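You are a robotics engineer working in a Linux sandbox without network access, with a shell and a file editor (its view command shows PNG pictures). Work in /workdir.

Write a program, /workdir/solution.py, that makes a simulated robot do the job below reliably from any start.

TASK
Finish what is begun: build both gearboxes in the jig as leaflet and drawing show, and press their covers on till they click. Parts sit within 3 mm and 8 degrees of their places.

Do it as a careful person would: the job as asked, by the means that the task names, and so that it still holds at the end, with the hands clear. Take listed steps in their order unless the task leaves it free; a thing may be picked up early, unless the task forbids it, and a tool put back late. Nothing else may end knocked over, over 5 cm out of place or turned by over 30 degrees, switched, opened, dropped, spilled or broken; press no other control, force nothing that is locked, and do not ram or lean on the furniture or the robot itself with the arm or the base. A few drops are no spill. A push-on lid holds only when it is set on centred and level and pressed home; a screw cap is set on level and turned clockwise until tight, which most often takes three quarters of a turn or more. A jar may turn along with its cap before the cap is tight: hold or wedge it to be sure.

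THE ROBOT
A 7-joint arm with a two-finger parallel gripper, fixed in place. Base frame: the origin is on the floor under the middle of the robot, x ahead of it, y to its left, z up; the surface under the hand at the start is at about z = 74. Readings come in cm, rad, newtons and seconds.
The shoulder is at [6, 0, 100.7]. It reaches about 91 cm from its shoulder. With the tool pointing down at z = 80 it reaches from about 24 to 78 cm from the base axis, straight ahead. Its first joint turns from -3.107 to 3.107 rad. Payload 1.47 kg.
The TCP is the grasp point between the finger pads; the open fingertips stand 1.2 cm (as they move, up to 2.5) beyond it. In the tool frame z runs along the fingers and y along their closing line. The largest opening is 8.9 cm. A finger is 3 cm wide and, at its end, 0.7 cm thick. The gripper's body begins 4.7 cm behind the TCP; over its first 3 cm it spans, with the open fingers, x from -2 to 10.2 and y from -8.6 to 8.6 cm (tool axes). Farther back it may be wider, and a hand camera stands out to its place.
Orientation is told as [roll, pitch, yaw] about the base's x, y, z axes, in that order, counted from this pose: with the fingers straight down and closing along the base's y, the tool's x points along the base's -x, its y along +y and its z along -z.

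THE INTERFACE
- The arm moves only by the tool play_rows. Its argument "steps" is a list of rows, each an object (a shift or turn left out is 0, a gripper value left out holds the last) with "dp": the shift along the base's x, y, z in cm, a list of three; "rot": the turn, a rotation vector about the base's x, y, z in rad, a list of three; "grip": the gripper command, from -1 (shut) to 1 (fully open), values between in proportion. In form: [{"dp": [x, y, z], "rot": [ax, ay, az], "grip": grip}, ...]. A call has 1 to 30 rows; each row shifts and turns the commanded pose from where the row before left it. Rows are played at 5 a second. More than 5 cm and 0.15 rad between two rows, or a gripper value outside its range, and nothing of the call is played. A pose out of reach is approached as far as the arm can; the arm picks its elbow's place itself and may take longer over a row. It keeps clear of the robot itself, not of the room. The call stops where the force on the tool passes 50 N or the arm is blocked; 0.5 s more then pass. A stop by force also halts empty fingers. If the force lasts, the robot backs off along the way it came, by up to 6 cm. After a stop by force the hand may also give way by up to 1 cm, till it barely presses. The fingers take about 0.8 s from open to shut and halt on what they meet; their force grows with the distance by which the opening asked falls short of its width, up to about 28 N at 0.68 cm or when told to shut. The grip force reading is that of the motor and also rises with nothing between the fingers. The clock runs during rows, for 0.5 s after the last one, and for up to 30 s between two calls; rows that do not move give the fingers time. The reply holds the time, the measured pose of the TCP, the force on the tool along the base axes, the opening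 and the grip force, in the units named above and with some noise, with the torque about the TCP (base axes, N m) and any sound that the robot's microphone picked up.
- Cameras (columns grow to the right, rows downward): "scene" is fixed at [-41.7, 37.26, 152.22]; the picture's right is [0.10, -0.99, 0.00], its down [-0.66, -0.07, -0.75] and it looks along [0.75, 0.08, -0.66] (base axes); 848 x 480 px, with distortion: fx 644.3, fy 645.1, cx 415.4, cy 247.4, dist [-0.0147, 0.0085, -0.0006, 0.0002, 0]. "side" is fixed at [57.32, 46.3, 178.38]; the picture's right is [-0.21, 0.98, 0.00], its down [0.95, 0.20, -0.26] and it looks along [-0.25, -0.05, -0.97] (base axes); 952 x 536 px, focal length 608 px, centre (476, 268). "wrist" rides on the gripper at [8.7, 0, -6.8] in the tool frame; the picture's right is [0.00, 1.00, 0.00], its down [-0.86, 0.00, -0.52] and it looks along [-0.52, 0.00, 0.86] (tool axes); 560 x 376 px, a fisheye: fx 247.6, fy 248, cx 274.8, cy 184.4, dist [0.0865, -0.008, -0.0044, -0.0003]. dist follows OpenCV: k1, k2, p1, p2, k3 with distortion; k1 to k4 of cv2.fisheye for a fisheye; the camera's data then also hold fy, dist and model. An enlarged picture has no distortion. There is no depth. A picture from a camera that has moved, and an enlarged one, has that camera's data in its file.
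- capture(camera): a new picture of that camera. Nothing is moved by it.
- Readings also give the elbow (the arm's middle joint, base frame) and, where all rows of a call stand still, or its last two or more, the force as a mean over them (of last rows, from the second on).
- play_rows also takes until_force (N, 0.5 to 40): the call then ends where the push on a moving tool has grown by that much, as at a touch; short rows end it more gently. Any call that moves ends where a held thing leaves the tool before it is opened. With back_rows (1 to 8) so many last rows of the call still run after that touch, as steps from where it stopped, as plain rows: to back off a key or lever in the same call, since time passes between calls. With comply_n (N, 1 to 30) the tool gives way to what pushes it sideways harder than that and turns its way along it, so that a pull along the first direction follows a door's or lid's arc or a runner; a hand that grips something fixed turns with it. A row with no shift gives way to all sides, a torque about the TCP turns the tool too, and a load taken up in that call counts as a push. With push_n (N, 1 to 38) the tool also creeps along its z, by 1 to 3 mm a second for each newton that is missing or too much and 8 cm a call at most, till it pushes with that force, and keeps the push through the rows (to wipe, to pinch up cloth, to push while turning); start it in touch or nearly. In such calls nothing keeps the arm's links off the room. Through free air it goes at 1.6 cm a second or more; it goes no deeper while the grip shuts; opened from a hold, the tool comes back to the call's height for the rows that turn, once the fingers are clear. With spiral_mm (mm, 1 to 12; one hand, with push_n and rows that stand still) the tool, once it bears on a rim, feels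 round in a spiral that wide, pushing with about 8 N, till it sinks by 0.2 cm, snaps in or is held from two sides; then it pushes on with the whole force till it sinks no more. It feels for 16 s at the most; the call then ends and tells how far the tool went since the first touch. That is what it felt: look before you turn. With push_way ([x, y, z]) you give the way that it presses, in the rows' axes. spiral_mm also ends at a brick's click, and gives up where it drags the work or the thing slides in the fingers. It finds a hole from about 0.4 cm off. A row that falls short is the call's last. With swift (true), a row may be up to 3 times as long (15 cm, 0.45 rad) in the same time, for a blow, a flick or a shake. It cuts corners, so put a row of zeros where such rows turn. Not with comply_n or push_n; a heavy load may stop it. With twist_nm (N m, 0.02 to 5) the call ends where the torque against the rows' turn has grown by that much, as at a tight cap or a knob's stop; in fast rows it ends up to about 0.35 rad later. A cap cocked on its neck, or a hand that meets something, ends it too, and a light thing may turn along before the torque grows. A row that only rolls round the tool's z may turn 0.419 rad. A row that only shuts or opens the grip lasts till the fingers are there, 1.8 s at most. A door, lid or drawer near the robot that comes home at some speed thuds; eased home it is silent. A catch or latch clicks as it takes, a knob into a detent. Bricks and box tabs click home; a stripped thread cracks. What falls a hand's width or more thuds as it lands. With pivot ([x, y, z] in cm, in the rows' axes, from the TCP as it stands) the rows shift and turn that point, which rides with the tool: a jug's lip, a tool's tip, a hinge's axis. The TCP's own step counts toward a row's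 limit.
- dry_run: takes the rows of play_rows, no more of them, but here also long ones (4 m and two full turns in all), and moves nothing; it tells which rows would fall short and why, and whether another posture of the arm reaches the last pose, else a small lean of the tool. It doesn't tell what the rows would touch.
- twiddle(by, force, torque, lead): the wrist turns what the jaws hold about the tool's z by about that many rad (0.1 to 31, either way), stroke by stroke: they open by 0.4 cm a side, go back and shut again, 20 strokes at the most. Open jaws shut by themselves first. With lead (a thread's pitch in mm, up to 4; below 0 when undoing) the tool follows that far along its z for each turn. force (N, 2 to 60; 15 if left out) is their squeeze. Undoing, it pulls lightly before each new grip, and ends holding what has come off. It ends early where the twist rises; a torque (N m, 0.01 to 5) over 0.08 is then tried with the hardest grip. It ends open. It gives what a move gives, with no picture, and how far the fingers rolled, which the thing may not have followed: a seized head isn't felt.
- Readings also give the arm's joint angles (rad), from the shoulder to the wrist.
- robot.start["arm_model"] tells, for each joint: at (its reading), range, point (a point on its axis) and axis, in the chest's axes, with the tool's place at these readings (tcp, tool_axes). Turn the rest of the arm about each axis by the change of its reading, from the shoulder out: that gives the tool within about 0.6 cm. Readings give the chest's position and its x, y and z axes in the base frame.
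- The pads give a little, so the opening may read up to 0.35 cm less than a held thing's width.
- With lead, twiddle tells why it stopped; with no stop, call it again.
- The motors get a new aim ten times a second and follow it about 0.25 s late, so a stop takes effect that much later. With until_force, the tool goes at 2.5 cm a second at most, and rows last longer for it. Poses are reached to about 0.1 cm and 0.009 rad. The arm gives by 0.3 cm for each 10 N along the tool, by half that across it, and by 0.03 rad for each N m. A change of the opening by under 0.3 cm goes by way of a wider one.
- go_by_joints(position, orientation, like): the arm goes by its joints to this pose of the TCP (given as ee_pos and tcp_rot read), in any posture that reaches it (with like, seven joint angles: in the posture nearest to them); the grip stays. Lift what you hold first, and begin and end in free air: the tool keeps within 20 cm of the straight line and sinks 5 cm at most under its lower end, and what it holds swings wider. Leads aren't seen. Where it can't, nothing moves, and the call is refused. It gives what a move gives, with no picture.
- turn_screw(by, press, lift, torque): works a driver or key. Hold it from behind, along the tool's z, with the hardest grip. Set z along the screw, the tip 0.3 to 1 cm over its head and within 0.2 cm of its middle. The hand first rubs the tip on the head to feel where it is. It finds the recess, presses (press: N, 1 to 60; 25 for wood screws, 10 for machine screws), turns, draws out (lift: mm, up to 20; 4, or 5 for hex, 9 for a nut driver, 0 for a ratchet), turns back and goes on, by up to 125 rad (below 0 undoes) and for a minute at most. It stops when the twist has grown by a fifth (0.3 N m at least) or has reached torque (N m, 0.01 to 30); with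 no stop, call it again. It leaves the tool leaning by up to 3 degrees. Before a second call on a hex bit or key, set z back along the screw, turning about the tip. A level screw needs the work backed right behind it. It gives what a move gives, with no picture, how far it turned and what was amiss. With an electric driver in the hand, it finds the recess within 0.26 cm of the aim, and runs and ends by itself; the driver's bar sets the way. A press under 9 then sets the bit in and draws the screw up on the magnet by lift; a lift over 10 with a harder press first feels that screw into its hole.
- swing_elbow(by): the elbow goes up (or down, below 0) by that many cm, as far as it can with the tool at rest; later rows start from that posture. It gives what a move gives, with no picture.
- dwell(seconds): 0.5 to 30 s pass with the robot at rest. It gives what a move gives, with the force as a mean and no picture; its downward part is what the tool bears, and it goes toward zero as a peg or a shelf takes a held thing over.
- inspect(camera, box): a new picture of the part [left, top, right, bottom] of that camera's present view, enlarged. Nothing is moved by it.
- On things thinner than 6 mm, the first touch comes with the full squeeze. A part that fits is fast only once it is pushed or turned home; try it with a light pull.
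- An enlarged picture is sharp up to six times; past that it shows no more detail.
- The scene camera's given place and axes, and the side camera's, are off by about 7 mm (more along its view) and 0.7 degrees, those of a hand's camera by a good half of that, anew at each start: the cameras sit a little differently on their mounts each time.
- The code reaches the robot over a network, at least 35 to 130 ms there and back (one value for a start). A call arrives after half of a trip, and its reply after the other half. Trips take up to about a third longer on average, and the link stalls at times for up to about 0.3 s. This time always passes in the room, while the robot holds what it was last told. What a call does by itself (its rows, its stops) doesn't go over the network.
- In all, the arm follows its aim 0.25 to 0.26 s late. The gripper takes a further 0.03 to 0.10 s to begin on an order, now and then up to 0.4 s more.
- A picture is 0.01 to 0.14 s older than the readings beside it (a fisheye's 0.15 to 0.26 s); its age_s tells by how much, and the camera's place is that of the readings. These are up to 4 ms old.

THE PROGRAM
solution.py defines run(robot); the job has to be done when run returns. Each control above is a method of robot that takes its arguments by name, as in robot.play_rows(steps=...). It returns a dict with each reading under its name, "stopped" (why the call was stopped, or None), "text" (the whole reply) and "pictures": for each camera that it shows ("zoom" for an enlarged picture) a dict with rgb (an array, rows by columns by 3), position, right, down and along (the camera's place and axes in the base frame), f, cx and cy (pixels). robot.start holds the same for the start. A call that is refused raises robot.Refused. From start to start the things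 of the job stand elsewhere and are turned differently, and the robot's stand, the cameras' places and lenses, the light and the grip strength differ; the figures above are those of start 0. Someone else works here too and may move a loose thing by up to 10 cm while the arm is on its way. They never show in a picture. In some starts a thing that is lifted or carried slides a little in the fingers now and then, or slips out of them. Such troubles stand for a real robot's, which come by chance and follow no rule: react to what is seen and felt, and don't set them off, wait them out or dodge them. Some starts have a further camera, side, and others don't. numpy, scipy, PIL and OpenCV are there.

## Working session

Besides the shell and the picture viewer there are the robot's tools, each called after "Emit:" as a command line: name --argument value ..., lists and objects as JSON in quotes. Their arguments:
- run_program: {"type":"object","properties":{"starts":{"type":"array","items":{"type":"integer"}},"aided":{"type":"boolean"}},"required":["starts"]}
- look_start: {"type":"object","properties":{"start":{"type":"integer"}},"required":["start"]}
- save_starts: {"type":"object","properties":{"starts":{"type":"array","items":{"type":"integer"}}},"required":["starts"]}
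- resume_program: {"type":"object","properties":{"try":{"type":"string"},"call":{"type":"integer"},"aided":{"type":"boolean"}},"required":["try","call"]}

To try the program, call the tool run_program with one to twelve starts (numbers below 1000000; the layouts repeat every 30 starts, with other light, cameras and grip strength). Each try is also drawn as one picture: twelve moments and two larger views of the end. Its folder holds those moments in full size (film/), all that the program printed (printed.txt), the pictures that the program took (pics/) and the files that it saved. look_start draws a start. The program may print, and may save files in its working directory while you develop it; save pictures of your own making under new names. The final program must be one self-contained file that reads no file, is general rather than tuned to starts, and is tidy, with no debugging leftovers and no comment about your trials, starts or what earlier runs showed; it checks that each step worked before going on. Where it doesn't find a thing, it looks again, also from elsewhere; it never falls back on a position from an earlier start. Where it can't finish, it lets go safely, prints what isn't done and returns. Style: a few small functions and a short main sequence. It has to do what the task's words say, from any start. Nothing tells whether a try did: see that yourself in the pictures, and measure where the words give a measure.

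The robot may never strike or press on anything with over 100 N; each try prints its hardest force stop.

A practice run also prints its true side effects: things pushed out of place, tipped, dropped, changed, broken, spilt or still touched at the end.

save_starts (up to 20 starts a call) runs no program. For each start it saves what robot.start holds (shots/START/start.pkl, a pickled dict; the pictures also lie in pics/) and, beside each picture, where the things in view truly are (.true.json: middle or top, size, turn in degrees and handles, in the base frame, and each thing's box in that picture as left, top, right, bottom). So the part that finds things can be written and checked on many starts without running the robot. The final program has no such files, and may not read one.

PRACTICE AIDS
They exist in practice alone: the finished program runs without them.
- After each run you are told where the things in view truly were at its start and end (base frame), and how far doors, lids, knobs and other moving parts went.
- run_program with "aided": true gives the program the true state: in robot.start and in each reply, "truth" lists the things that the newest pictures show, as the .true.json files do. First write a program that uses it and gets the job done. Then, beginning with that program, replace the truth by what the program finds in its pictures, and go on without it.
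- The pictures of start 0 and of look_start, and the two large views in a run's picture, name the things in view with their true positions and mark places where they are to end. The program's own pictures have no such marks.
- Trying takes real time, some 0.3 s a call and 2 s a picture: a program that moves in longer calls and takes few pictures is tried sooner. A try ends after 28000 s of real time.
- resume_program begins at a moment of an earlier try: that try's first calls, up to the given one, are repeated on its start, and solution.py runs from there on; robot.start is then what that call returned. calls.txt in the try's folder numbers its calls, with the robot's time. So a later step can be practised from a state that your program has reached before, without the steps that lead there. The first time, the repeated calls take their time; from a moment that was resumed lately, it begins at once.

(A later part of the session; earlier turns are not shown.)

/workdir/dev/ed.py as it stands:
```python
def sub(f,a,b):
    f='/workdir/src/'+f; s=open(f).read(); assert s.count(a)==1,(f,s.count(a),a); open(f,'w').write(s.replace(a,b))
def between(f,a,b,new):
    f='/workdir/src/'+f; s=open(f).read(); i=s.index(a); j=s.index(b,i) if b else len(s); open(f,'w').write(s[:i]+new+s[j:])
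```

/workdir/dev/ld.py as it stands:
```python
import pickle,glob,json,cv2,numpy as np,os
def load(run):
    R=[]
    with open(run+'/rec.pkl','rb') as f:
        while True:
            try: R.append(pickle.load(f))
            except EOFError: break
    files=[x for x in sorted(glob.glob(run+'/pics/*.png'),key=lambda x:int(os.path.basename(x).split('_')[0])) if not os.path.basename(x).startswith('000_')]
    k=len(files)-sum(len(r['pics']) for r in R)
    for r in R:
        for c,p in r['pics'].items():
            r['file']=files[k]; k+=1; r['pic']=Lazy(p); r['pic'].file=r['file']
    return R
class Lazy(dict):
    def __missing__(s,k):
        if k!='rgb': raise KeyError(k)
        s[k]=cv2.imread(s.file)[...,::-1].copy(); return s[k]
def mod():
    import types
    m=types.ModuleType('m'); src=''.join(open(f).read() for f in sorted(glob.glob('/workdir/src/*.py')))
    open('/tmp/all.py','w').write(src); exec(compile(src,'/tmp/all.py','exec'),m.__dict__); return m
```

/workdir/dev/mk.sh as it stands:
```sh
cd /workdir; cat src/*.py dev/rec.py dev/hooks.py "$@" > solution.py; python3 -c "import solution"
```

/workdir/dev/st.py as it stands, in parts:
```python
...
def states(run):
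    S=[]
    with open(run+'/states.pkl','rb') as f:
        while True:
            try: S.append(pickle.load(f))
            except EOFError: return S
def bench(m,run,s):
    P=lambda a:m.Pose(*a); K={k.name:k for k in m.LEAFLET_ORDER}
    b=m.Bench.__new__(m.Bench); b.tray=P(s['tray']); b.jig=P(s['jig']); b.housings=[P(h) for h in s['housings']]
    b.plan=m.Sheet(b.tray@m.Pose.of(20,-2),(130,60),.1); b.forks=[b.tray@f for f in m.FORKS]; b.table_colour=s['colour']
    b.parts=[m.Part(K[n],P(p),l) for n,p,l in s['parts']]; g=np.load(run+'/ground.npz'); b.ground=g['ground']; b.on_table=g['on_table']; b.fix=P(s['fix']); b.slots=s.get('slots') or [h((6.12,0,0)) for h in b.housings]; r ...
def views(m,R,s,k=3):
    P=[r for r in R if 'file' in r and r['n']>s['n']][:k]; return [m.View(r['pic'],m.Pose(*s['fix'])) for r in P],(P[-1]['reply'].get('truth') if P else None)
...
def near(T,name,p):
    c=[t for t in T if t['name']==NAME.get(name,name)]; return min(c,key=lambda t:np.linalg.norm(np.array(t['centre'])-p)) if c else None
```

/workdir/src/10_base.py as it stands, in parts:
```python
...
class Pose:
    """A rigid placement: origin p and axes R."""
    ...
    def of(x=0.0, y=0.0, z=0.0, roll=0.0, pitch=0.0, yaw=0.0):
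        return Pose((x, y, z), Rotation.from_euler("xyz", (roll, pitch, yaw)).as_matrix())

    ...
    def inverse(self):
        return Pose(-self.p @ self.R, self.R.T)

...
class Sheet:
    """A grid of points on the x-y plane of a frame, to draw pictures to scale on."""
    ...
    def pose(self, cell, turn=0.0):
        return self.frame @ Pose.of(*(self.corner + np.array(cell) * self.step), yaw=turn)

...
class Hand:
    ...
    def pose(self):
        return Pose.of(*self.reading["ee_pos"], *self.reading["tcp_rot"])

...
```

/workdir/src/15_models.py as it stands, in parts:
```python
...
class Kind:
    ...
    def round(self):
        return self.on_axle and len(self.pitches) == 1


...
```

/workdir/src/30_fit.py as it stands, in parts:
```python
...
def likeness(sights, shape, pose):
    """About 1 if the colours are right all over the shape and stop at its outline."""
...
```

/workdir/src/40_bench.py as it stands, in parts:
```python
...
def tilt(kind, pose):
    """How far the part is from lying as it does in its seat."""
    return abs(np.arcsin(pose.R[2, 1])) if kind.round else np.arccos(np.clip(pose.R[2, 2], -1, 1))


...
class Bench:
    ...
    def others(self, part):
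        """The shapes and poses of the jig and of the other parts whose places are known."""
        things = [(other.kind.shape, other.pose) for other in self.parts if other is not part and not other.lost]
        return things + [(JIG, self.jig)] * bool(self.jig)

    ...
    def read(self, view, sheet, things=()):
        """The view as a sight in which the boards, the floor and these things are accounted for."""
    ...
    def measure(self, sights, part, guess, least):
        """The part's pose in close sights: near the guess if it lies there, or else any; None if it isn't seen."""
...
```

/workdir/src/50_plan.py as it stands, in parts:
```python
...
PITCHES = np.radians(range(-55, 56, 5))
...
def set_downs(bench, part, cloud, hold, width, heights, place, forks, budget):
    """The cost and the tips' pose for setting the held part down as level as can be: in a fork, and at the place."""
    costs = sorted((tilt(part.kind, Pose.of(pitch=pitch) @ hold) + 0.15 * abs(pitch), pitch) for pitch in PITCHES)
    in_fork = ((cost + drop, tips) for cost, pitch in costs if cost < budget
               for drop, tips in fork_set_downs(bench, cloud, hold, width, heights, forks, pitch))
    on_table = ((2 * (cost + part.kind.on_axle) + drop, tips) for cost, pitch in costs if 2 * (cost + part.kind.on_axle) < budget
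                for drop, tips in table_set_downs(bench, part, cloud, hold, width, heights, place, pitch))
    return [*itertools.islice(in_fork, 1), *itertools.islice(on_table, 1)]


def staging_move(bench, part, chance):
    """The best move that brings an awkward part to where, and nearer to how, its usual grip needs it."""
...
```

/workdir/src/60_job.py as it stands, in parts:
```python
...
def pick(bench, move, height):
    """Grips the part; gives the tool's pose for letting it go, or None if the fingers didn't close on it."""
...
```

```bash
cd /workdir && cat > dev/t_stage.py <<'E'
import sys,time; sys.path.insert(0,'/workdir/dev')
from st import *
m=mod()
def att(p): return np.degrees(m.Rotation.from_matrix(p.R).as_euler('xyz')).round()
for arg in sys.argv[1:]:
    run,call,*flag=arg.split(':'); run='runs/'+run; call=int(call); R=load(run); S=states(run)
    s=[s for s in S if s['n']<call and s['kind']=='examine'][-1]; b=bench(m,run,s); part=b.parts[s['part']]; guess=m.Pose(*s['guess'])
    V,T=views(m,R,s); kind=part.kind; reach=kind.shape.radius+1.7; part.askew=bool(flag)
    sheet=m.Sheet(m.Pose(guess.p,b.tray.R),(2*reach,2*reach),.03); sights=[b.read(v,sheet,b.others(part)) for v in V]
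    t=time.time(); pose=b.measure(sights,part,guess,.15); J=m.Pose(b.jig.p,b.tray.R)
    if pose is None: print(arg,'NONE'); continue
    tr=near(T,kind.name,pose.p)
    print(arg,kind.name,J.inverse()(pose.p),att(J.inverse()@pose),f'like {m.likeness(sights,kind.shape,pose):.2f} {time.time()-t:.0f}s truth',J.inverse()(tr['centre']),tr['tilt'])
    part.pose=pose; rng=np.random.default_rng(0)
    for a in (0,3):
        t=time.time(); mv=m.staging_move(b,part,lambda:rng.random()*.1*a)
        if mv is None: print('   no move',round(time.time()-t)); continue
        print('   ','ROUGH'*mv.rough,f'w {mv.width:.2f} pick',J.inverse()(mv.pick.p),att(J.inverse()@mv.pick),'rel',J.inverse()(mv.release.p),att(J.inverse()@mv.release),'goal',J.inverse()(mv.goal.p),att(J.inverse()@mv.goal),f'{time.time()-t:.0f}s')
E
timeout 550 python3 dev/t_stage.py 021_start1:831 021_start1:915 021_start4:1263:a 021_start4:1301:a 021_start22:1473:a 021_start22:1499:a 021_start4:1222:a
```

```text
021_start1:831 stop pawl [-10.38  -0.21   0.27] [178.  23.  47.] like 0.76 27s truth [-10.4   -0.06   0.4 ] 90
     w 0.28 pick [-10.69   0.01   0.79] [-2.  0. 48.] rel [-24.05   0.73   2.03] [  0.  55. 180.] goal [-23.64   1.09   1.68] [-180.   78. -180.] 5s
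     w 0.28 pick [-10.75  -0.05   0.79] [   2.    0. -132.] rel [-23.93   0.73   2.12] [ -0. -45.   0.] goal [-23.64   1.09   1.65] [-180.   68. -180.] 4s
021_start1:915 stop pawl [ -9.37 -11.53   0.29] [-178.   11.   86.] like 0.77 26s truth [ -9.33 -11.44   0.4 ] 90
     w 0.28 pick [ -9.73 -11.76   0.78] [ -2.  15. -94.] rel [-23.92   0.73   2.11] [ -0. -45.   0.] goal [-23.64   1.09   1.65] [-180.   71. -180.] 6s
     w 0.28 pick [ -9.73 -11.76   0.78] [ -2.  15. -94.] rel [-23.92   0.73   2.11] [ -0. -45.   0.] goal [-23.64   1.09   1.65] [-180.   71. -180.] 6s
021_start4:1263:a rack [ 4.61 -1.87  1.38] [97. -4. -0.] like 0.63 8s truth [ 4.73 -1.81  1.7 ] 90
     w 0.45 pick [ 6.23 -1.93  2.56] [13. 54. 11.] rel [18.33 -9.39  4.05] [0. 0. 4.] goal [18.37 -9.47  2.05] [ 90. -59.   4.] 14s
     w 0.45 pick [ 6.36 -1.91  2.36] [13. 54. 11.] rel [18.57 -9.38  4.05] [0. 0. 4.] goal [18.37 -9.47  2.05] [ 90. -59.   4.] 13s
021_start4:1301:a rack [ 4.19 -2.09  1.82] [-85.   5.  -5.] like 0.60 7s truth [ 4.23 -2.11  1.7 ] 90
    ROUGH w 0.92 pick [ 5.71 -2.24  2.12] [  0.   0. -60.] rel [ 17.82 -12.4    1.41] [  0.  55. -60.] goal [ 16.37 -12.37   1.97] [-33.  31.  13.] 16s
    ROUGH w 0.92 pick [ 5.81 -2.4   2.12] [  0.   0. 120.] rel [ 17.95 -12.63   1.15] [  0. -40. 120.] goal [ 16.37 -12.37   1.61] [-49.  26.   5.] 17s
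021_start22:1473:a rack [ 4.4  -1.92  1.43] [82. -3.  0.] like 0.58 5s truth [ 4.45 -1.7   1.7 ] 90
   no move 16
   no move 17
021_start22:1499:a rack [ 4.47 -2.08  1.42] [82. -3. -0.] like 0.65 8s truth [ 4.52 -1.91  1.7 ] 90
     w 0.45 pick [ 6.36 -1.91  2.26] [ 11. -44. 172.] rel [15.72 -2.22  3.75] [  0.   0. 176.] goal [14.99 -2.24  1.81] [ 90. -48.  -4.] 15s
     w 0.45 pick [ 6.36 -1.91  2.26] [ 11. -44. 172.] rel [15.72 -2.22  3.75] [  0.   0. 176.] goal [14.99 -2.24  1.81] [ 90. -48.  -4.] 15s
021_start4:1222:a rack [4.49 2.16 1.48] [ 2. -0.  0.] like 0.58 7s truth [4.53 2.19 1.4 ] 0
   no move 17
   no move 17
```

```bash
cd /workdir && python3 - <<'E'
import sys; sys.path.insert(0,'dev')
from ed import *
sub('50_plan.py','''    costs = sorted((tilt(part.kind, Pose.of(pitch=pitch) @ hold) + 0.15 * abs(pitch), pitch) for pitch in PITCHES)
''','''    ends = {pitch: Pose(R=Pose.of(pitch=pitch).R @ hold.R) for pitch in PITCHES}
    costs = sorted((tilt(part.kind, end) - 0.3 * end(cloud)[:, 2].min() + 0.15 * abs(pitch), pitch) for pitch, end in ends.items())
''')
E
timeout 550 python3 dev/t_stage.py 021_start1:831 021_start4:1263:a  021_start22:1499:a 021_start22:1417; bash dev/mk.sh
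```

```text
021_start1:831 stop pawl [-10.38  -0.21   0.27] [178.  23.  47.] like 0.76 23s truth [-10.4   -0.06   0.4 ] 90
     w 0.28 pick [-10.69   0.01   0.79] [-2.  0. 48.] rel [-24.05   0.73   2.03] [  0.  55. 180.] goal [-23.64   1.09   1.68] [-180.   78. -180.] 6s
     w 0.28 pick [-10.75  -0.05   0.79] [   2.    0. -132.] rel [-23.93   0.73   2.12] [ -0. -45.   0.] goal [-23.64   1.09   1.65] [-180.   68. -180.] 4s
021_start4:1263:a rack [ 4.61 -1.87  1.38] [97. -4. -0.] like 0.63 5s truth [ 4.73 -1.81  1.7 ] 90
     w 0.45 pick [ 8.3  -1.77  1.4 ] [ -8.  15. 178.] rel [22.05 -9.43  0.8 ] [  0.  20. 179.] goal [18.37 -9.47  0.47] [90. -9. -1.] 10s
     w 0.45 pick [ 6.36 -1.91  2.36] [13. 54. 11.] rel [20.02 -9.27  1.59] [-0. 50.  4.] goal [18.37 -9.47  0.47] [90. -9.  4.] 10s
021_start22:1499:a rack [ 4.47 -2.08  1.42] [82. -3. -0.] like 0.65 7s truth [ 4.52 -1.91  1.7 ] 90
     w 0.45 pick [ 6.36 -1.91  2.26] [ 11. -44. 172.] rel [16.79 -2.29  1.5 ] [  0. -40. 176.] goal [14.99 -2.24  0.48] [90. -8. -4.] 14s
     w 0.45 pick [ 6.36 -1.91  2.26] [ 11. -44. 172.] rel [16.79 -2.29  1.5 ] [  0. -40. 176.] goal [14.99 -2.24  0.48] [90. -8. -4.] 11s
021_start22:1417 rack [ 2.77 10.93  0.32] [ -4.  -0. -66.] like 0.79 1s truth [ 2.82 10.96  0.3 ] 0
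     w 0.70 pick [1.79 8.85 0.58] [   1.  -15. -156.] rel [14.09 -3.53  0.46] [   0.  -10. -156.] goal [15.09 -1.44  0.36] [  1.   0. -66.] 4s
     w 4.60 pick [ 3.08 11.06  0.17] [-0.  0. 24.] rel [15.4  -1.3   0.24] [ 0. -5. 24.] goal [15.09 -1.44  0.36] [  1.   0. -66.] 5s
```

Emit:
run_program --starts '[30,31,32,33,34,35,36,37,38,39]' --aided true

```text
start 30: the program ran to its end; ended at 948 s after 488 calls; force stops 0; side effects: none; picture: runs/022_start30/film.png
truly, at the start (base frame, cm): housing half middle [35.9, 37.2, 75.4], turned -45.0 degrees; can motor middle [13.8, 33.8, 74.8], turned 77.0 degrees; crown wheel middle [18.9, 59.8, 75.6], turned -45.0 degrees; stop pawl middle [22.0, 56.6, 75.5], turned -45.0 degrees; step wheel middle [25.1, 53.5, 75.6], turned -45.0 degrees; cam wheel middle [28.2, 50.4, 75.6], turned -45.0 degrees; slide rack middle [20.3, 36.7, 74.3], turned -49.0 degrees; housing half middle [32.8, 34.1, 75.4], turned -45.0 degrees; can motor middle [39.3, 17.6, 74.8], turned -145.0 degrees; crown wheel middle [15.3, 56.2, 75.6], turned -45.0 degrees; stop pawl middle [18.5, 53.1, 75.5], turned -45.0 degrees; step wheel middle [21.6, 50.0, 75.6], turned -45.0 degrees; cam wheel middle [24.7, 46.9, 75.6], turned -45.0 degrees; slide rack middle [37.4, 44.1, 74.3], turned -121.0 degrees; housing cover middle [26.6, 26.8, 74.5], turned -8.0 degrees; housing cover middle [44.6, 6.5, 74.5], turned -58.0 degrees
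truly, at the end (base frame, cm): housing half middle [36.2, 37.2, 75.4], turned -45.0 degrees; can motor middle [33.5, 39.9, 75.9], turned -44.0 degrees; crown wheel middle [35.0, 38.4, 75.8], turned -45.0 degrees; stop pawl middle [33.0, 34.1, 75.7], turned -45.0 degrees; step wheel middle [36.0, 37.7, 75.7], turned 67.0 degrees; cam wheel middle [28.2, 50.4, 75.6], turned -45.0 degrees; slide rack middle [20.3, 36.7, 74.3], turned -49.0 degrees; housing half middle [32.8, 34.2, 75.4], turned -45.0 degrees; can motor middle [30.2, 36.9, 75.9], turned -44.0 degrees; crown wheel middle [31.6, 35.4, 75.8], turned -46.0 degrees; stop pawl middle [36.4, 36.9, 75.7], turned -45.0 degrees; step wheel middle [21.6, 50.0, 75.6], turned -45.0 degrees; cam wheel middle [24.7, 46.9, 75.6], turned -45.0 degrees; slide rack middle [37.4, 44.1, 74.3], turned -121.0 degrees; housing cover middle [26.6, 26.8, 74.5], turned -8.0 degrees; housing cover middle [44.6, 6.5, 74.5], turned -58.0 degrees
Stopped, as a step wheel couldn't be brought to its seat. Not done: step wheel 1, step wheel 2, cam wheel 1, cam wheel 2, rack 1, rack 2, cover 1, cover 2

start 31: the program ran to its end; ended at 1275 s after 583 calls; force stops 0; side effects: none; picture: runs/022_start31/film.png
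truly, at the start (base frame, cm): housing half middle [50.1, 23.1, 75.4], turned -45.0 degrees; can motor middle [48.9, 34.5, 74.8], turned 88.0 degrees; crown wheel middle [33.0, 45.6, 75.6], turned -45.0 degrees; stop pawl middle [36.1, 42.5, 75.5], turned -45.0 degrees; step wheel middle [39.3, 39.4, 75.6], turned -45.0 degrees; cam wheel middle [42.4, 36.3, 75.6], turned -45.0 degrees; slide rack middle [30.1, 27.0, 74.3], turned -97.0 degrees; housing half middle [47.0, 20.0, 75.4], turned -45.0 degrees; can motor middle [58.7, 20.8, 74.8], turned -33.0 degrees; crown wheel middle [29.5, 42.1, 75.6], turned -45.0 degrees; stop pawl middle [32.6, 39.0, 75.5], turned -45.0 degrees; step wheel middle [35.7, 35.8, 75.6], turned -45.0 degrees; cam wheel middle [38.8, 32.7, 75.6], turned -45.0 degrees; slide rack middle [50.1, 8.0, 74.3], turned 166.0 degrees; housing cover middle [64.0, 10.6, 74.5], turned -126.0 degrees; housing cover middle [39.1, 12.9, 74.5], turned 178.0 degrees
truly, at the end (base frame, cm): housing half middle [50.2, 23.1, 75.4], turned -45.0 degrees; can motor middle [47.4, 25.8, 75.9], turned -45.0 degrees; crown wheel middle [48.9, 24.3, 75.8], turned -45.0 degrees; stop pawl middle [36.1, 42.5, 75.5], turned -45.0 degrees; step wheel middle [39.3, 39.4, 75.6], turned -45.0 degrees; cam wheel middle [42.4, 36.3, 75.6], turned -45.0 degrees; slide rack middle [30.1, 27.0, 74.3], turned -97.0 degrees; housing half middle [47.0, 19.7, 75.4], turned -45.0 degrees; can motor middle [44.3, 22.3, 75.9], turned -45.0 degrees; crown wheel middle [45.8, 21.0, 75.8], turned -44.0 degrees; stop pawl middle [32.7, 39.0, 75.5], turned -45.0 degrees; step wheel middle [35.7, 35.8, 75.6], turned -45.0 degrees; cam wheel middle [38.8, 32.7, 75.6], turned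 -45.0 degrees; slide rack middle [50.1, 8.0, 74.3], turned 166.0 degrees; housing cover middle [64.0, 10.6, 74.5], turned -126.0 degrees; housing cover middle [39.1, 12.9, 74.5], turned 178.0 degrees
Stopped, as a stop pawl wasn't found. Not done: stop pawl 1, stop pawl 2, step wheel 1, step wheel 2, cam wheel 1, cam wheel 2, rack 1, rack 2, cover 1, cover 2

start 32: the program ran to its end; ended at 1237 s after 786 calls; force stops 0; side effects: none; picture: runs/022_start32/film.png
truly, at the start (base frame, cm): housing half middle [43.0, 37.2, 75.4], turned -45.0 degrees; can motor middle [23.2, 30.1, 74.8], turned -24.0 degrees; crown wheel middle [26.0, 59.7, 75.6], turned -45.0 degrees; stop pawl middle [29.1, 56.6, 75.5], turned -45.0 degrees; step wheel middle [32.2, 53.5, 75.6], turned -45.0 degrees; cam wheel middle [35.3, 50.4, 75.6], turned -45.0 degrees; slide rack middle [47.0, 41.3, 74.3], turned 100.0 degrees; housing half middle [39.9, 34.1, 75.4], turned -45.0 degrees; can motor middle [30.8, 40.5, 74.8], turned -40.0 degrees; crown wheel middle [22.4, 56.2, 75.6], turned -45.0 degrees; stop pawl middle [25.5, 53.1, 75.5], turned -45.0 degrees; step wheel middle [28.6, 50.0, 75.6], turned -45.0 degrees; cam wheel middle [31.8, 46.9, 75.6], turned -45.0 degrees; slide rack middle [29.9, 34.3, 74.3], turned -164.0 degrees; housing cover middle [53.8, 10.4, 74.5], turned -111.0 degrees; housing cover middle [43.5, 15.4, 74.5], turned 16.0 degrees
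truly, at the end (base frame, cm): housing half middle [43.0, 37.1, 75.4], turned -45.0 degrees; can motor middle [40.3, 39.8, 75.9], turned -45.0 degrees; crown wheel middle [38.9, 35.4, 75.8], turned -45.0 degrees; stop pawl middle [40.2, 34.0, 75.7], turned -45.0 degrees; step wheel middle [42.4, 37.6, 75.8], turned -45.0 degrees; cam wheel middle [43.8, 36.2, 75.8], turned -45.0 degrees; slide rack middle [43.0, 31.1, 75.4], turned -45.0 degrees; housing half middle [40.0, 34.2, 75.4], turned -45.0 degrees; can motor middle [37.4, 36.8, 75.9], turned -48.0 degrees; crown wheel middle [41.7, 38.4, 75.8], turned -45.0 degrees; stop pawl middle [43.1, 36.9, 75.7], turned -44.0 degrees; step wheel middle [39.5, 34.7, 75.8], turned -45.0 degrees; cam wheel middle [40.9, 33.3, 75.8], turned -45.0 degrees; slide rack middle [46.0, 34.0, 75.4], turned -45.0 degrees; housing cover middle [40.0, 34.2, 76.5], turned -45.0 degrees; housing cover middle [43.0, 37.1, 76.5], turned -45.0 degrees
Both gearboxes are built, and their covers have clicked on.

start 33: the program ran to its end; ended at 1316 s after 825 calls; force stops 0; side effects: none; picture: runs/022_start33/film.png
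truly, at the start (base frame, cm): housing half middle [46.8, -9.1, 75.4], turned -90.0 degrees; can motor middle [39.8, 10.6, 74.8], turned 126.0 degrees; crown wheel middle [50.6, 18.9, 75.6], turned -90.0 degrees; stop pawl middle [50.6, 14.5, 75.5], turned -90.0 degrees; step wheel middle [50.6, 10.1, 75.6], turned -90.0 degrees; cam wheel middle [50.6, 5.7, 75.6], turned -90.0 degrees; slide rack middle [39.9, -33.9, 74.3], turned -178.0 degrees; housing half middle [42.4, -9.1, 75.4], turned -90.0 degrees; can motor middle [50.9, 0.2, 74.8], turned -122.0 degrees; crown wheel middle [45.6, 18.9, 75.6], turned -90.0 degrees; stop pawl middle [45.6, 14.5, 75.5], turned -90.0 degrees; step wheel middle [45.6, 10.1, 75.6], turned -90.0 degrees; cam wheel middle [45.6, 5.7, 75.6], turned -90.0 degrees; slide rack middle [34.3, -25.7, 74.3], turned 5.0 degrees; housing cover middle [32.2, -15.4, 74.5], turned 125.0 degrees; housing cover middle [35.7, 1.4, 74.5], turned 63.0 degrees
truly, at the end (base frame, cm): housing half middle [46.9, -9.2, 75.4], turned -90.0 degrees; can motor middle [42.6, -5.5, 75.9], turned -90.0 degrees; crown wheel middle [46.9, -7.5, 75.8], turned -90.0 degrees; stop pawl middle [42.5, -9.5, 75.7], turned -90.0 degrees; step wheel middle [42.5, -8.6, 75.8], turned -90.0 degrees; cam wheel middle [42.5, -10.6, 75.8], turned -90.0 degrees; slide rack middle [42.4, -13.8, 75.4], turned -89.0 degrees; housing half middle [42.5, -9.3, 75.4], turned -90.0 degrees; can motor middle [46.9, -5.4, 75.9], turned -90.0 degrees; crown wheel middle [42.5, -7.6, 75.8], turned -89.0 degrees; stop pawl middle [46.9, -9.4, 75.7], turned -90.0 degrees; step wheel middle [46.9, -8.5, 75.8], turned -90.0 degrees; cam wheel middle [46.8, -10.4, 75.8], turned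 -90.0 degrees; slide rack middle [46.8, -13.5, 75.4], turned -90.0 degrees; housing cover middle [46.9, -9.2, 76.5], turned -90.0 degrees; housing cover middle [42.5, -9.3, 76.5], turned -90.0 degrees
Both gearboxes are built, and their covers have clicked on.

start 34: the program ran to its end; ended at 1046 s after 683 calls; force stops 0; side effects: none; picture: runs/022_start34/film.png
truly, at the start (base frame, cm): housing half middle [46.8, -9.1, 75.4], turned -90.0 degrees; can motor middle [45.6, 25.0, 74.8], turned -118.0 degrees; crown wheel middle [50.6, 18.9, 75.6], turned -90.0 degrees; stop pawl middle [50.6, 14.5, 75.5], turned -90.0 degrees; step wheel middle [50.6, 10.1, 75.6], turned -90.0 degrees; cam wheel middle [50.6, 5.7, 75.6], turned -90.0 degrees; slide rack middle [53.3, -39.9, 74.3], turned -114.0 degrees; housing half middle [42.4, -9.1, 75.4], turned -90.0 degrees; can motor middle [56.9, 7.7, 74.8], turned -153.0 degrees; crown wheel middle [45.6, 18.9, 75.6], turned -90.0 degrees; stop pawl middle [45.6, 14.5, 75.5], turned -90.0 degrees; step wheel middle [45.6, 10.1, 75.6], turned -90.0 degrees; cam wheel middle [45.6, 5.7, 75.6], turned -90.0 degrees; slide rack middle [33.1, -37.7, 74.3], turned 6.0 degrees; housing cover middle [42.6, -22.8, 74.5], turned 152.0 degrees; housing cover middle [54.1, -19.4, 74.5], turned 70.0 degrees
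truly, at the end (base frame, cm): housing half middle [46.9, -9.1, 75.4], turned -90.0 degrees; can motor middle [42.5, -5.4, 75.9], turned -89.0 degrees; crown wheel middle [46.8, -7.3, 75.8], turned -90.0 degrees; stop pawl middle [42.4, -9.4, 75.7], turned -91.0 degrees; step wheel middle [42.4, -8.4, 75.8], turned -90.0 degrees; cam wheel middle [42.4, -10.4, 75.8], turned -90.0 degrees; slide rack middle [46.9, -13.4, 75.4], turned -90.0 degrees; housing half middle [42.4, -9.1, 75.4], turned -90.0 degrees; can motor middle [46.9, -5.2, 75.9], turned -90.0 degrees; crown wheel middle [42.5, -7.4, 75.8], turned -91.0 degrees; stop pawl middle [46.8, -9.3, 75.7], turned -91.0 degrees; step wheel middle [46.8, -8.3, 75.8], turned -90.0 degrees; cam wheel middle [46.8, -10.3, 75.8], turned -91.0 degrees; slide rack middle [42.4, -13.5, 75.4], turned -90.0 degrees; housing cover middle [46.9, -9.1, 76.5], turned -91.0 degrees; housing cover middle [42.4, -9.1, 76.5], turned -90.0 degrees
Both gearboxes are built, and their covers have clicked on.

start 35: the program ran to its end; ended at 1086 s after 733 calls; force stops 1, the hardest at 50 N; side effects: none; picture: runs/022_start35/film.png
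truly, at the start (base frame, cm): housing half middle [46.6, 26.6, 75.4], turned -45.0 degrees; can motor middle [18.8, 50.4, 74.8], turned -120.0 degrees; crown wheel middle [29.5, 49.1, 75.6], turned -45.0 degrees; stop pawl middle [32.6, 46.0, 75.5], turned -45.0 degrees; step wheel middle [35.7, 42.9, 75.6], turned -45.0 degrees; cam wheel middle [38.8, 39.8, 75.6], turned -45.0 degrees; slide rack middle [55.9, 15.4, 74.3], turned -173.0 degrees; housing half middle [43.4, 23.5, 75.4], turned -45.0 degrees; can motor middle [29.4, 27.7, 74.8], turned 47.0 degrees; crown wheel middle [26.0, 45.6, 75.6], turned -45.0 degrees; stop pawl middle [29.1, 42.5, 75.5], turned -45.0 degrees; step wheel middle [32.2, 39.4, 75.6], turned -45.0 degrees; cam wheel middle [35.3, 36.3, 75.6], turned -45.0 degrees; slide rack middle [47.2, 6.4, 74.3], turned 31.0 degrees; housing cover middle [32.9, 21.3, 74.5], turned -145.0 degrees; housing cover middle [36.9, 10.7, 74.5], turned -65.0 degrees
truly, at the end (base frame, cm): housing half middle [46.6, 26.8, 75.4], turned -45.0 degrees; can motor middle [40.9, 26.2, 75.9], turned -45.0 degrees; crown wheel middle [42.4, 24.7, 75.8], turned -45.0 degrees; stop pawl middle [43.8, 23.4, 75.7], turned -44.0 degrees; step wheel middle [46.0, 27.3, 75.8], turned -45.0 degrees; cam wheel middle [44.5, 22.6, 75.8], turned -45.0 degrees; slide rack middle [49.8, 23.7, 75.4], turned -45.0 degrees; housing half middle [43.6, 23.5, 75.4], turned -45.0 degrees; can motor middle [44.0, 29.5, 75.9], turned -46.0 degrees; crown wheel middle [45.4, 28.0, 75.8], turned -46.0 degrees; stop pawl middle [46.8, 26.6, 75.7], turned -45.0 degrees; step wheel middle [43.1, 24.1, 75.8], turned -45.0 degrees; cam wheel middle [47.5, 25.9, 75.8], turned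 -45.0 degrees; slide rack middle [46.7, 20.5, 75.4], turned -45.0 degrees; housing cover middle [43.6, 23.5, 76.5], turned -45.0 degrees; housing cover middle [46.6, 26.8, 76.5], turned -46.0 degrees
Both gearboxes are built, and their covers have clicked on.

start 36: the program ran to its end; ended at 1032 s after 674 calls; force stops 0; side effects: none; picture: runs/022_start36/film.png
truly, at the start (base frame, cm): housing half middle [57.2, 30.2, 75.4], turned -45.0 degrees; can motor middle [32.6, 59.0, 74.8], turned 113.0 degrees; crown wheel middle [40.1, 52.7, 75.6], turned -45.0 degrees; stop pawl middle [43.2, 49.6, 75.5], turned -45.0 degrees; step wheel middle [46.3, 46.4, 75.6], turned -45.0 degrees; cam wheel middle [49.4, 43.3, 75.6], turned -45.0 degrees; slide rack middle [44.5, 34.7, 74.3], turned 141.0 degrees; housing half middle [54.0, 27.0, 75.4], turned -45.0 degrees; can motor middle [61.3, 12.6, 74.8], turned 66.0 degrees; crown wheel middle [36.6, 49.1, 75.6], turned -45.0 degrees; stop pawl middle [39.7, 46.0, 75.5], turned -45.0 degrees; step wheel middle [42.8, 42.9, 75.6], turned -45.0 degrees; cam wheel middle [45.9, 39.8, 75.6], turned -45.0 degrees; slide rack middle [55.6, 5.0, 74.3], turned -7.0 degrees; housing cover middle [62.5, 34.2, 74.5], turned 143.0 degrees; housing cover middle [80.7, 9.1, 74.5], turned 8.0 degrees
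truly, at the end (base frame, cm): housing half middle [57.2, 30.0, 75.4], turned -45.0 degrees; can motor middle [54.6, 32.7, 75.9], turned -46.0 degrees; crown wheel middle [56.1, 31.1, 75.8], turned -45.0 degrees; stop pawl middle [57.4, 29.7, 75.7], turned -45.0 degrees; step wheel middle [56.8, 30.5, 75.8], turned -45.0 degrees; cam wheel middle [55.2, 26.1, 75.8], turned -47.0 degrees; slide rack middle [57.4, 23.5, 75.4], turned -45.0 degrees; housing half middle [54.3, 27.0, 75.4], turned -45.0 degrees; can motor middle [51.7, 29.7, 75.9], turned -45.0 degrees; crown wheel middle [53.1, 28.1, 75.8], turned 135.0 degrees; stop pawl middle [54.5, 26.7, 75.7], turned -45.0 degrees; cam wheel middle [58.1, 29.0, 75.8], turned -45.0 degrees; slide rack middle [60.2, 26.8, 75.4], turned -45.0 degrees; housing cover middle [57.2, 30.0, 76.5], turned -45.0 degrees; housing cover middle [54.3, 27.0, 76.5], turned -45.0 degrees; gearbox drawing middle [89.9, 26.6, 87.3], turned -43.0 degrees
Both gearboxes are built, and their covers have clicked on.

start 37: the program ran to its end; ended at 993 s after 645 calls; force stops 0; side effects: none; picture: runs/022_start37/film.png
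truly, at the start (base frame, cm): housing half middle [57.2, 30.2, 75.4], turned -45.0 degrees; can motor middle [39.5, 24.6, 74.8], turned -45.0 degrees; crown wheel middle [40.1, 52.7, 75.6], turned -45.0 degrees; stop pawl middle [43.2, 49.6, 75.5], turned -45.0 degrees; step wheel middle [46.3, 46.4, 75.6], turned -45.0 degrees; cam wheel middle [49.4, 43.3, 75.6], turned -45.0 degrees; slide rack middle [53.0, 38.7, 74.3], turned -170.0 degrees; housing half middle [54.0, 27.0, 75.4], turned -45.0 degrees; can motor middle [46.5, 26.7, 74.8], turned -29.0 degrees; crown wheel middle [36.6, 49.1, 75.6], turned -45.0 degrees; stop pawl middle [39.7, 46.0, 75.5], turned -45.0 degrees; step wheel middle [42.8, 42.9, 75.6], turned -45.0 degrees; cam wheel middle [45.9, 39.8, 75.6], turned -45.0 degrees; slide rack middle [50.7, 22.0, 74.3], turned 22.0 degrees; housing cover middle [72.1, 13.0, 74.5], turned -139.0 degrees; housing cover middle [52.1, 13.8, 74.5], turned -113.0 degrees
truly, at the end (base frame, cm): housing half middle [57.1, 30.1, 75.4], turned -45.0 degrees; can motor middle [51.4, 29.6, 75.9], turned -45.0 degrees; crown wheel middle [52.9, 28.2, 75.8], turned -45.0 degrees; stop pawl middle [57.3, 29.9, 75.7], turned -45.0 degrees; step wheel middle [53.6, 27.5, 75.8], turned -45.0 degrees; cam wheel middle [58.0, 29.2, 75.8], turned -45.0 degrees; slide rack middle [57.2, 24.0, 75.4], turned -45.0 degrees; housing half middle [54.1, 27.0, 75.4], turned -45.0 degrees; can motor middle [54.4, 32.8, 75.9], turned -45.0 degrees; crown wheel middle [55.9, 31.3, 75.8], turned -45.0 degrees; stop pawl middle [54.3, 26.8, 75.7], turned -45.0 degrees; step wheel middle [56.6, 30.6, 75.8], turned -46.0 degrees; cam wheel middle [54.9, 26.1, 75.8], turned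 -45.0 degrees; slide rack middle [60.2, 26.9, 75.4], turned -45.0 degrees; housing cover middle [54.1, 27.0, 76.5], turned -45.0 degrees; housing cover middle [57.1, 30.1, 76.5], turned -45.0 degrees
Both gearboxes are built, and their covers have clicked on.

start 38: the program ran to its end; ended at 1355 s after 812 calls; force stops 0; side effects: none; picture: runs/022_start38/film.png
truly, at the start (base frame, cm): housing half middle [43.0, 30.2, 75.4], turned -45.0 degrees; can motor middle [35.9, 17.3, 74.8], turned 134.0 degrees; crown wheel middle [26.0, 52.7, 75.6], turned -45.0 degrees; stop pawl middle [29.1, 49.6, 75.5], turned -45.0 degrees; step wheel middle [32.2, 46.5, 75.6], turned -45.0 degrees; cam wheel middle [35.3, 43.3, 75.6], turned -45.0 degrees; slide rack middle [30.8, 32.1, 74.3], turned -84.0 degrees; housing half middle [39.9, 27.1, 75.4], turned -45.0 degrees; can motor middle [13.0, 55.3, 74.8], turned -4.0 degrees; crown wheel middle [22.4, 49.1, 75.6], turned -45.0 degrees; stop pawl middle [25.5, 46.0, 75.5], turned -45.0 degrees; step wheel middle [28.6, 42.9, 75.6], turned -45.0 degrees; cam wheel middle [31.8, 39.8, 75.6], turned -45.0 degrees; slide rack middle [52.4, 3.5, 74.3], turned -111.0 degrees; housing cover middle [54.4, 22.2, 74.5], turned 132.0 degrees; housing cover middle [43.4, 7.5, 74.5], turned 73.0 degrees
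truly, at the end (base frame, cm): housing half middle [43.2, 30.1, 75.4], turned -45.0 degrees; can motor middle [40.6, 32.8, 75.9], turned -45.0 degrees; crown wheel middle [42.1, 31.4, 75.8], turned -46.0 degrees; stop pawl middle [43.5, 30.0, 75.7], turned -45.0 degrees; step wheel middle [39.5, 27.6, 75.8], turned -45.0 degrees; cam wheel middle [40.9, 26.2, 75.8], turned -45.0 degrees; slide rack middle [42.9, 24.0, 75.4], turned -45.0 degrees; housing half middle [40.0, 27.1, 75.4], turned -45.0 degrees; can motor middle [37.4, 29.9, 75.9], turned -45.0 degrees; crown wheel middle [38.8, 28.3, 75.8], turned -45.0 degrees; stop pawl middle [40.2, 26.9, 75.7], turned -45.0 degrees; step wheel middle [42.8, 30.7, 75.8], turned -45.0 degrees; cam wheel middle [44.1, 29.2, 75.8], turned -45.0 degrees; slide rack middle [46.2, 26.9, 75.4], turned -44.0 degrees; housing cover middle [43.1, 30.1, 76.9], turned -44.0 degrees; housing cover middle [40.0, 27.1, 76.5], turned -45.0 degrees
Stopped, as a cover wasn't found. Not done: cover 2

start 39: the program ran to its end; ended at 1168 s after 720 calls; force stops 0; side effects: none; picture: runs/022_start39/film.png
truly, at the start (base frame, cm): housing half middle [43.0, 44.3, 75.4], turned -45.0 degrees; can motor middle [34.9, 64.2, 74.8], turned -59.0 degrees; crown wheel middle [26.0, 66.8, 75.6], turned -45.0 degrees; stop pawl middle [29.1, 63.7, 75.5], turned -45.0 degrees; step wheel middle [32.2, 60.6, 75.6], turned -45.0 degrees; cam wheel middle [35.3, 57.5, 75.6], turned -45.0 degrees; slide rack middle [68.8, 22.0, 74.3], turned 158.0 degrees; housing half middle [39.9, 41.2, 75.4], turned -45.0 degrees; can motor middle [25.8, 42.7, 74.8], turned 114.0 degrees; crown wheel middle [22.4, 63.3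, 75.6], turned -45.0 degrees; stop pawl middle [25.5, 60.2, 75.5], turned -45.0 degrees; step wheel middle [28.6, 57.1, 75.6], turned -45.0 degrees; cam wheel middle [31.8, 53.9, 75.6], turned -45.0 degrees; slide rack middle [60.2, 20.8, 74.3], turned 162.0 degrees; housing cover middle [33.4, 34.3, 74.5], turned 158.0 degrees; housing cover middle [49.8, 25.7, 74.5], turned -25.0 degrees
truly, at the end (base frame, cm): housing half middle [43.3, 44.2, 75.4], turned -45.0 degrees; can motor middle [40.6, 46.9, 75.9], turned -45.0 degrees; crown wheel middle [42.1, 45.4, 75.8], turned -45.0 degrees; stop pawl middle [40.3, 41.1, 75.7], turned -44.0 degrees; step wheel middle [39.5, 41.8, 75.8], turned -44.0 degrees; cam wheel middle [44.2, 43.3, 75.8], turned -47.0 degrees; slide rack middle [46.4, 41.1, 75.4], turned -45.0 degrees; housing half middle [40.0, 41.2, 75.4], turned -45.0 degrees; can motor middle [37.3, 44.0, 75.9], turned -45.0 degrees; crown wheel middle [38.8, 42.5, 75.8], turned -46.0 degrees; stop pawl middle [43.5, 44.1, 75.7], turned -45.0 degrees; step wheel middle [42.8, 44.8, 75.8], turned -45.0 degrees; cam wheel middle [41.0, 40.4, 75.8], turned -45.0 degrees; slide rack middle [43.1, 38.0, 75.4], turned -45.0 degrees; housing cover middle [43.3, 44.2, 76.5], turned -45.0 degrees; housing cover middle [40.0, 41.2, 76.5], turned -46.0 degrees
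Both gearboxes are built, and their covers have clicked on.
```

```bash
cd /workdir && python3 dev/brief.py runs/022_*; sed -n '/install step wheel 0/,$p' runs/022_start30/log.txt | cut -c1-200 | head -60
```

```text
== 022_start30 [488 948s] end 333 Stopped, as a step wheel couldn't be brought to its seat. No
    step0 329:touch 336:hi0.17 345:sqF 345:rub 355:hi0.16 364:stage 370:PICK FAILED 379:NO MOVE 388:NO MOVE 397:NO MOVE 406:NO MOVE 415:NO MOVE 424:NO MOVE 433:NO MOVE 442:NO MOVE 451:NO MOVE 460:NO MOVE 469:NO MOVE 478:NO MOVE 487:NO MOVE
== 022_start31 [583 1275s] end 822 Stopped, as a stop pawl wasn't found. Not done: stop pawl 1,
    moto1 119:stage | crow1 242:hi0.17 251:sqT 270:hi0.16 279:sqT | stop0 329:DROPPED 329:sweep 333:sweep 349:sweep 382:NONE 391:NONE 400:ERR20.9 400:stage 409:PICK FAILED 418:NONE 418:sweep 422:sweep 438:sweep 471:ERR20.9 471:stage 480:PICK FAILED 489:NONE 489:sweep 493:sweep 509:sweep 542:NONE
== 022_start32 [786 1236s] end 152 Both gearboxes are built, and their covers have clicked on.
    moto1 118:stage | crow1 254:hi0.17 263:sqT 283:hi0.14 292:sqT | step0 423:touch | cove0 692:ERR0.4 | cove1 760:ERR0.4
== 022_start33 [825 1316s] end 191 Both gearboxes are built, and their covers have clicked on.
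    moto0 76:stage 94:touch | moto1 145:stage | step1 430:hi0.12 439:sqF 439:rub | rack0 551:touch 553:PICK FAILED 567:touch 577:DROPPED 577:sweep | rack1 635:touch 642:hi0.14 651:stage 684:SETTLE 687:PICK FAILED
== 022_start34 [683 1046s] end 147 Both gearboxes are built, and their covers have clicked on.
    moto0 77:stage | stop1 309:touch | cove1 675:touch
== 022_start35 [733 1086s] end 140 Both gearboxes are built, and their covers have clicked on.
    crow0 188:BLOCK | crow1 237:hi0.17 246:sqT 254:touch | step0 367:touch
== 022_start36 [674 1032s] end 148 Both gearboxes are built, and their covers have clicked on.
    cove1 623:stage
== 022_start37 [645 993s] end 139 Both gearboxes are built, and their covers have clicked on.
    cove0 565:ERR0.4
== 022_start38 [812 1355s] end 270 Stopped, as a cover wasn't found. Not done: cover 2
    rack0 477:NONE 477:sweep 493:touch | cove1 684:touch 690:touch 691:PRESS FAILED 700:NONE 700:sweep 704:sweep 729:NONE 738:NONE 738:sweep 771:NONE 780:NONE 780:sweep 811:NONE
== 022_start39 [720 1168s] end 167 Both gearboxes are built, and their covers have clicked on.
    moto0 73:stage | cove1 661:touch 665:touch 674:PRESS FAILED 683:NONE 683:sweep 712:touch
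[311 498s] install step wheel 0
[320 514s]   measure step wheel [-19.14   6.12   1.67] y0 tilt 0 like 0.68 1s err 0.1 z1.6 t90
[329 533s]    # stopped in row 4: the force on the tool changed by as much as was asked; the commanded pose now lies on the row's line, as far along as the tool got  [] [35.52, 37.64, 78.53] 2.18
[336 542s]   FELT HIGH step wheel 0.17
[345 552s]   measure step wheel [-0.69  2.43  2.  ] y-7 tilt 10 like 0.42 1s err 0.0 z2.0 t97
[345 552s]   housing [0.13 2.41 0.  ] y0 0.4 err [-0.02  0.02]
[345 552s]   SQUARE False
[345 552s]   RUB
[355 573s]   FELT HIGH step wheel 0.16
[364 582s]   measure step wheel [-0.34  2.37  2.14] y-37 tilt 0 like 0.29 1s err 0.1 z2.1 t90
[364 582s]   housing [0.27 2.41 0.  ] y0 0.4 err [-0.02  0.02]
[364 582s] STAGE step wheel  w 0.22 pick [0.04 2.1  2.48] y-37 [-0. 15.] release [-18.79   6.15   2.11] y0 [0. 0.] tilt 0
[370 602s]   PICK FAILED 1.2 0.22
[379 611s]   measure step wheel [-0.27  2.59  1.77] y-52 tilt 23 like 0.20 9s err 0.1 z1.7 t65
[379 611s]   housing [0.27 2.39 0.  ] y-0 -0.3 err [-0.02  0.01]
[379 611s] NO MOVE step wheel
[388 640s]   measure step wheel [-0.26  2.59  1.75] y-50 tilt 25 like 0.19 10s err 0.1 z1.7 t65
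[388 640s]   housing [0.28 2.38 0.  ] y-0 -0.3 err [-0.01 -0.01]
[388 640s] NO MOVE step wheel
[397 670s]   measure step wheel [-0.29  2.6   1.79] y-53 tilt 25 like 0.22 9s err 0.1 z1.7 t65
[397 670s]   housing [0.28 2.38 0.  ] y-0 -0.2 err [-0.01 -0.01]
[397 670s] NO MOVE step wheel
[397 670s]   staging took 11
[406 701s]   measure step wheel [-0.27  2.6   1.79] y-49 tilt 25 like 0.19 10s err 0.1 z1.7 t65
[406 701s]   housing [0.29 2.39 0.  ] y-0 -0.2 err [-0.01 -0.  ]
[406 701s] NO MOVE step wheel
[415 729s]   measure step wheel [-0.25  2.57  1.75] y-50 tilt 25 like 0.23 8s err 0.1 z1.7 t65
[415 729s]   housing [0.27 2.39 0.  ] y-0 -0.2 err [-0.02 -0.  ]
[415 729s] NO MOVE step wheel
[424 758s]   measure step wheel [-0.28  2.57  1.76] y-51 tilt 24 like 0.22 6s err 0.1 z1.7 t65
[424 758s]   housing [0.26 2.38 0.  ] y-0 -0.2 err [-0.04 -0.01]
[424 758s] NO MOVE step wheel
[433 781s]   measure step wheel [-0.29  2.58  1.78] y-54 tilt 24 like 0.23 6s err 0.1 z1.7 t65
[433 781s]   housing [0.26 2.39 0.  ] y-0 -0.2 err [-0.03  0.  ]
[433 781s] NO MOVE step wheel
[442 803s]   measure step wheel [-0.28  2.59  1.8 ] y-53 tilt 26 like 0.21 8s err 0.1 z1.7 t65
[442 803s]   housing [0.28 2.38 0.  ] y-0 -0.1 err [-0.01 -0.01]
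[442 803s] NO MOVE step wheel
[451 827s]   measure step wheel [-0.26  2.57  1.78] y-48 tilt 24 like 0.22 7s err 0.1 z1.7 t65
[451 827s]   housing [0.31 2.38 0.  ] y-0 -0.1 err [ 0.02 -0.01]
[451 827s] NO MOVE step wheel
[460 851s]   measure step wheel [-0.23  2.57  1.75] y-48 tilt 25 like 0.19 9s err 0.1 z1.7 t65
[460 851s]   housing [0.28 2.38 0.  ] y-0 -0.1 err [-0.01 -0.01]
[460 851s] NO MOVE step wheel
[469 878s]   measure step wheel [-0.24  2.57  1.75] y-48 tilt 25 like 0.21 9s err 0.1 z1.7 t65
[469 878s]   housing [0.31 2.4  0.  ] y-0 -0.1 err [0.02 0.01]
[469 878s] NO MOVE step wheel
[478 904s]   measure step wheel [-0.27  2.57  1.78] y-48 tilt 23 like 0.23 9s err 0.1 z1.7 t65
[478 904s]   housing [0.29 2.38 0.  ] y0 -0.0 err [ 0. -0.]
[478 904s] NO MOVE step wheel
[487 932s]   measure step wheel [-0.24  2.57  1.78] y-47 tilt 25 like 0.21 6s err 0.1 z1.7 t65
[487 932s]   housing [0.31 2.39 0.  ] y0 -0.0 err [ 0.02 -0.  ]
[487 932s] NO MOVE step wheel
[488 948s] end 333
```

```bash
cd /workdir && sed -n '/install stop pawl 0/,$p' runs/022_start31/log.txt | cut -c1-170 | head -40; echo; sed -n '/install cover 1/,$p' runs/022_start38/log.txt | cut -c1-200 | head -30
```

```text
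[310 494s] install stop pawl 0
[319 507s]   measure stop pawl [-23.55   1.16   1.65] y-0 tilt 1 like 0.81 1s err 0.2 z1.5 t90
[326 520s]    # stopped in row 7: the held thing left the tool; the commanded pose is now the measured one  [] [42.68, 29.71, 80.44] 1.65
[329 524s]   DROPPED stop pawl [-9.86  1.78  6.44] y-1
[329 524s] SWEEP [13.] -2
[333 528s] SWEEP [-9 12 33 54] -7
[349 552s] SWEEP [-19  -2  15  32  49  66] 0
[373 608s]   EXAMINE lost stop pawl [ 4.72 -2.39  1.  ] y-178
[382 648s]   measure stop pawl NONE 23s
[382 648s]   EXAMINE lost stop pawl [ 2.88 -2.13  1.  ] y-180
[391 687s]   measure stop pawl NONE 18s
[391 687s]   EXAMINE lost stop pawl [-0.08 -1.67  1.  ] y-163
[400 727s]   measure stop pawl [-3.02 -2.99  2.15] y149 tilt 91 like 0.16 17s err 20.9 z1.5 t90
[400 727s]   housing [ 0.26 -2.24  0.  ] y0 0.2 err [-0.    0.01]
[400 727s] STAGE stop pawl  w 0.30 pick [-4.63 -2.78  2.73] y7 [1. 0.] release [-23.16   1.72   3.42] y-90 [ 0. 50.] tilt 90
[409 765s]   PICK FAILED 1.27 0.30000000000000016
[418 774s]   measure stop pawl NONE 23s
[418 774s] SWEEP [20.] -7
[422 801s] SWEEP [-9 12 33 54] -7
[438 826s] SWEEP [-19  -2  15  32  49  66] 0
[462 882s]   EXAMINE lost stop pawl [-0.1  -1.95  1.  ] y-138
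[471 922s]   measure stop pawl [-3.04 -2.99  2.15] y147 tilt 92 like 0.15 17s err 20.9 z1.5 t90
[471 922s]   housing [ 0.26 -2.23  0.  ] y0 0.3 err [-0.01  0.03]
[471 922s] STAGE stop pawl  w 0.30 pick [-4.64 -2.76  2.75] y5 [2. 0.] release [-23.16   1.86   3.33] y-90 [-0. 45.] tilt 90
[480 959s]   PICK FAILED 1.28 0.30000000000000016
[489 968s]   measure stop pawl NONE 20s
[489 968s] SWEEP [20.] -7
[493 993s] SWEEP [-9 12 33 54] -7
[509 1018s] SWEEP [-19  -2  15  32  49  66] 0
[533 1074s]   EXAMINE lost stop pawl [ 4.75 -1.88  1.  ] y169
[542 1115s]   measure stop pawl NONE 24s
[542 1115s]   EXAMINE lost stop pawl [-0.48 -1.59  1.  ] y-167
[551 1154s]   measure stop pawl NONE 26s
[551 1154s]   EXAMINE lost stop pawl [ 2.88 -1.96  1.  ] y0
[560 1194s]   measure stop pawl NONE 26s
[560 1194s] SWEEP [-14   5  24  43  62] -13
[566 1229s]   unwind [0.976, -0.166, -0.021, 2.424, -0.007, 0.883, -1.398]
[583 1275s] end 822

[646 1024s] install cover 1
[655 1034s]   housing [-0.2  -2.42  0.  ] y-180 0.3 err [-0.   -0.03]
[664 1045s]   measure cover [-13.66  -4.72   0.38] y-3 tilt 1 like 0.88 1s err 0.2 z0.5 t0
[684 1088s]    # stopped in row 6: the force on the tool changed by as much as was asked; the commanded pose now lies on the row's line, as far along as the tool got  [] [42.83, 30.43, 79.34] 2.61
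[690 1097s]    # stopped in row 10: the force on the tool changed by as much as was asked; the commanded pose now lies on the row's line, as far along as the tool got  [] [42.84, 30.56, 80.01] 0.65
[691 1098s]   PRESS FAILED []
[700 1108s]   measure cover NONE 10s
[700 1108s] SWEEP [24.] -1
[704 1130s]   EXAMINE lost cover [-1.97 22.25  1.  ] y180
[704 1130s]   EXAMINE lost cover [ 8.88 22.37  1.  ] y180
[704 1130s] SWEEP [-9 12 33 54] -7
[720 1150s]   EXAMINE lost cover [ 6.27 22.38  1.  ] y-179
[720 1150s]   EXAMINE lost cover [24.34 22.48  1.  ] y2
[729 1172s]   measure cover NONE 5s
[729 1172s]   EXAMINE lost cover [36.97 22.4   1.  ] y0
[738 1194s]   measure cover NONE 4s
[738 1194s] SWEEP [-19  -2  15  32  49  66] 0
[762 1225s]   EXAMINE lost cover [-0.13 -2.25  1.  ] y-180
[771 1245s]   measure cover NONE 9s
[771 1245s]   EXAMINE lost cover [31.09 22.35  1.  ] y0
[780 1275s]   measure cover NONE 6s
[780 1275s]   EXAMINE lost cover [ 2.42 22.26  1.  ] y-0
[780 1275s] SWEEP [-14   5  24  43  62] -13
[782 1293s]   unwind [0.991, -0.08, 0.197, 2.334, 0.021, 0.885, -1.182]
[802 1314s]   EXAMINE lost cover [-0.32 -3.34  1.  ] y178
[811 1336s]   measure cover NONE 7s
[811 1336s]   EXAMINE lost cover [  4.65 -22.12   1.  ] y59
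[811 1336s]   EXAMINE lost cover [  4.65 -22.12   1.  ] y59
[812 1355s] end 270
```

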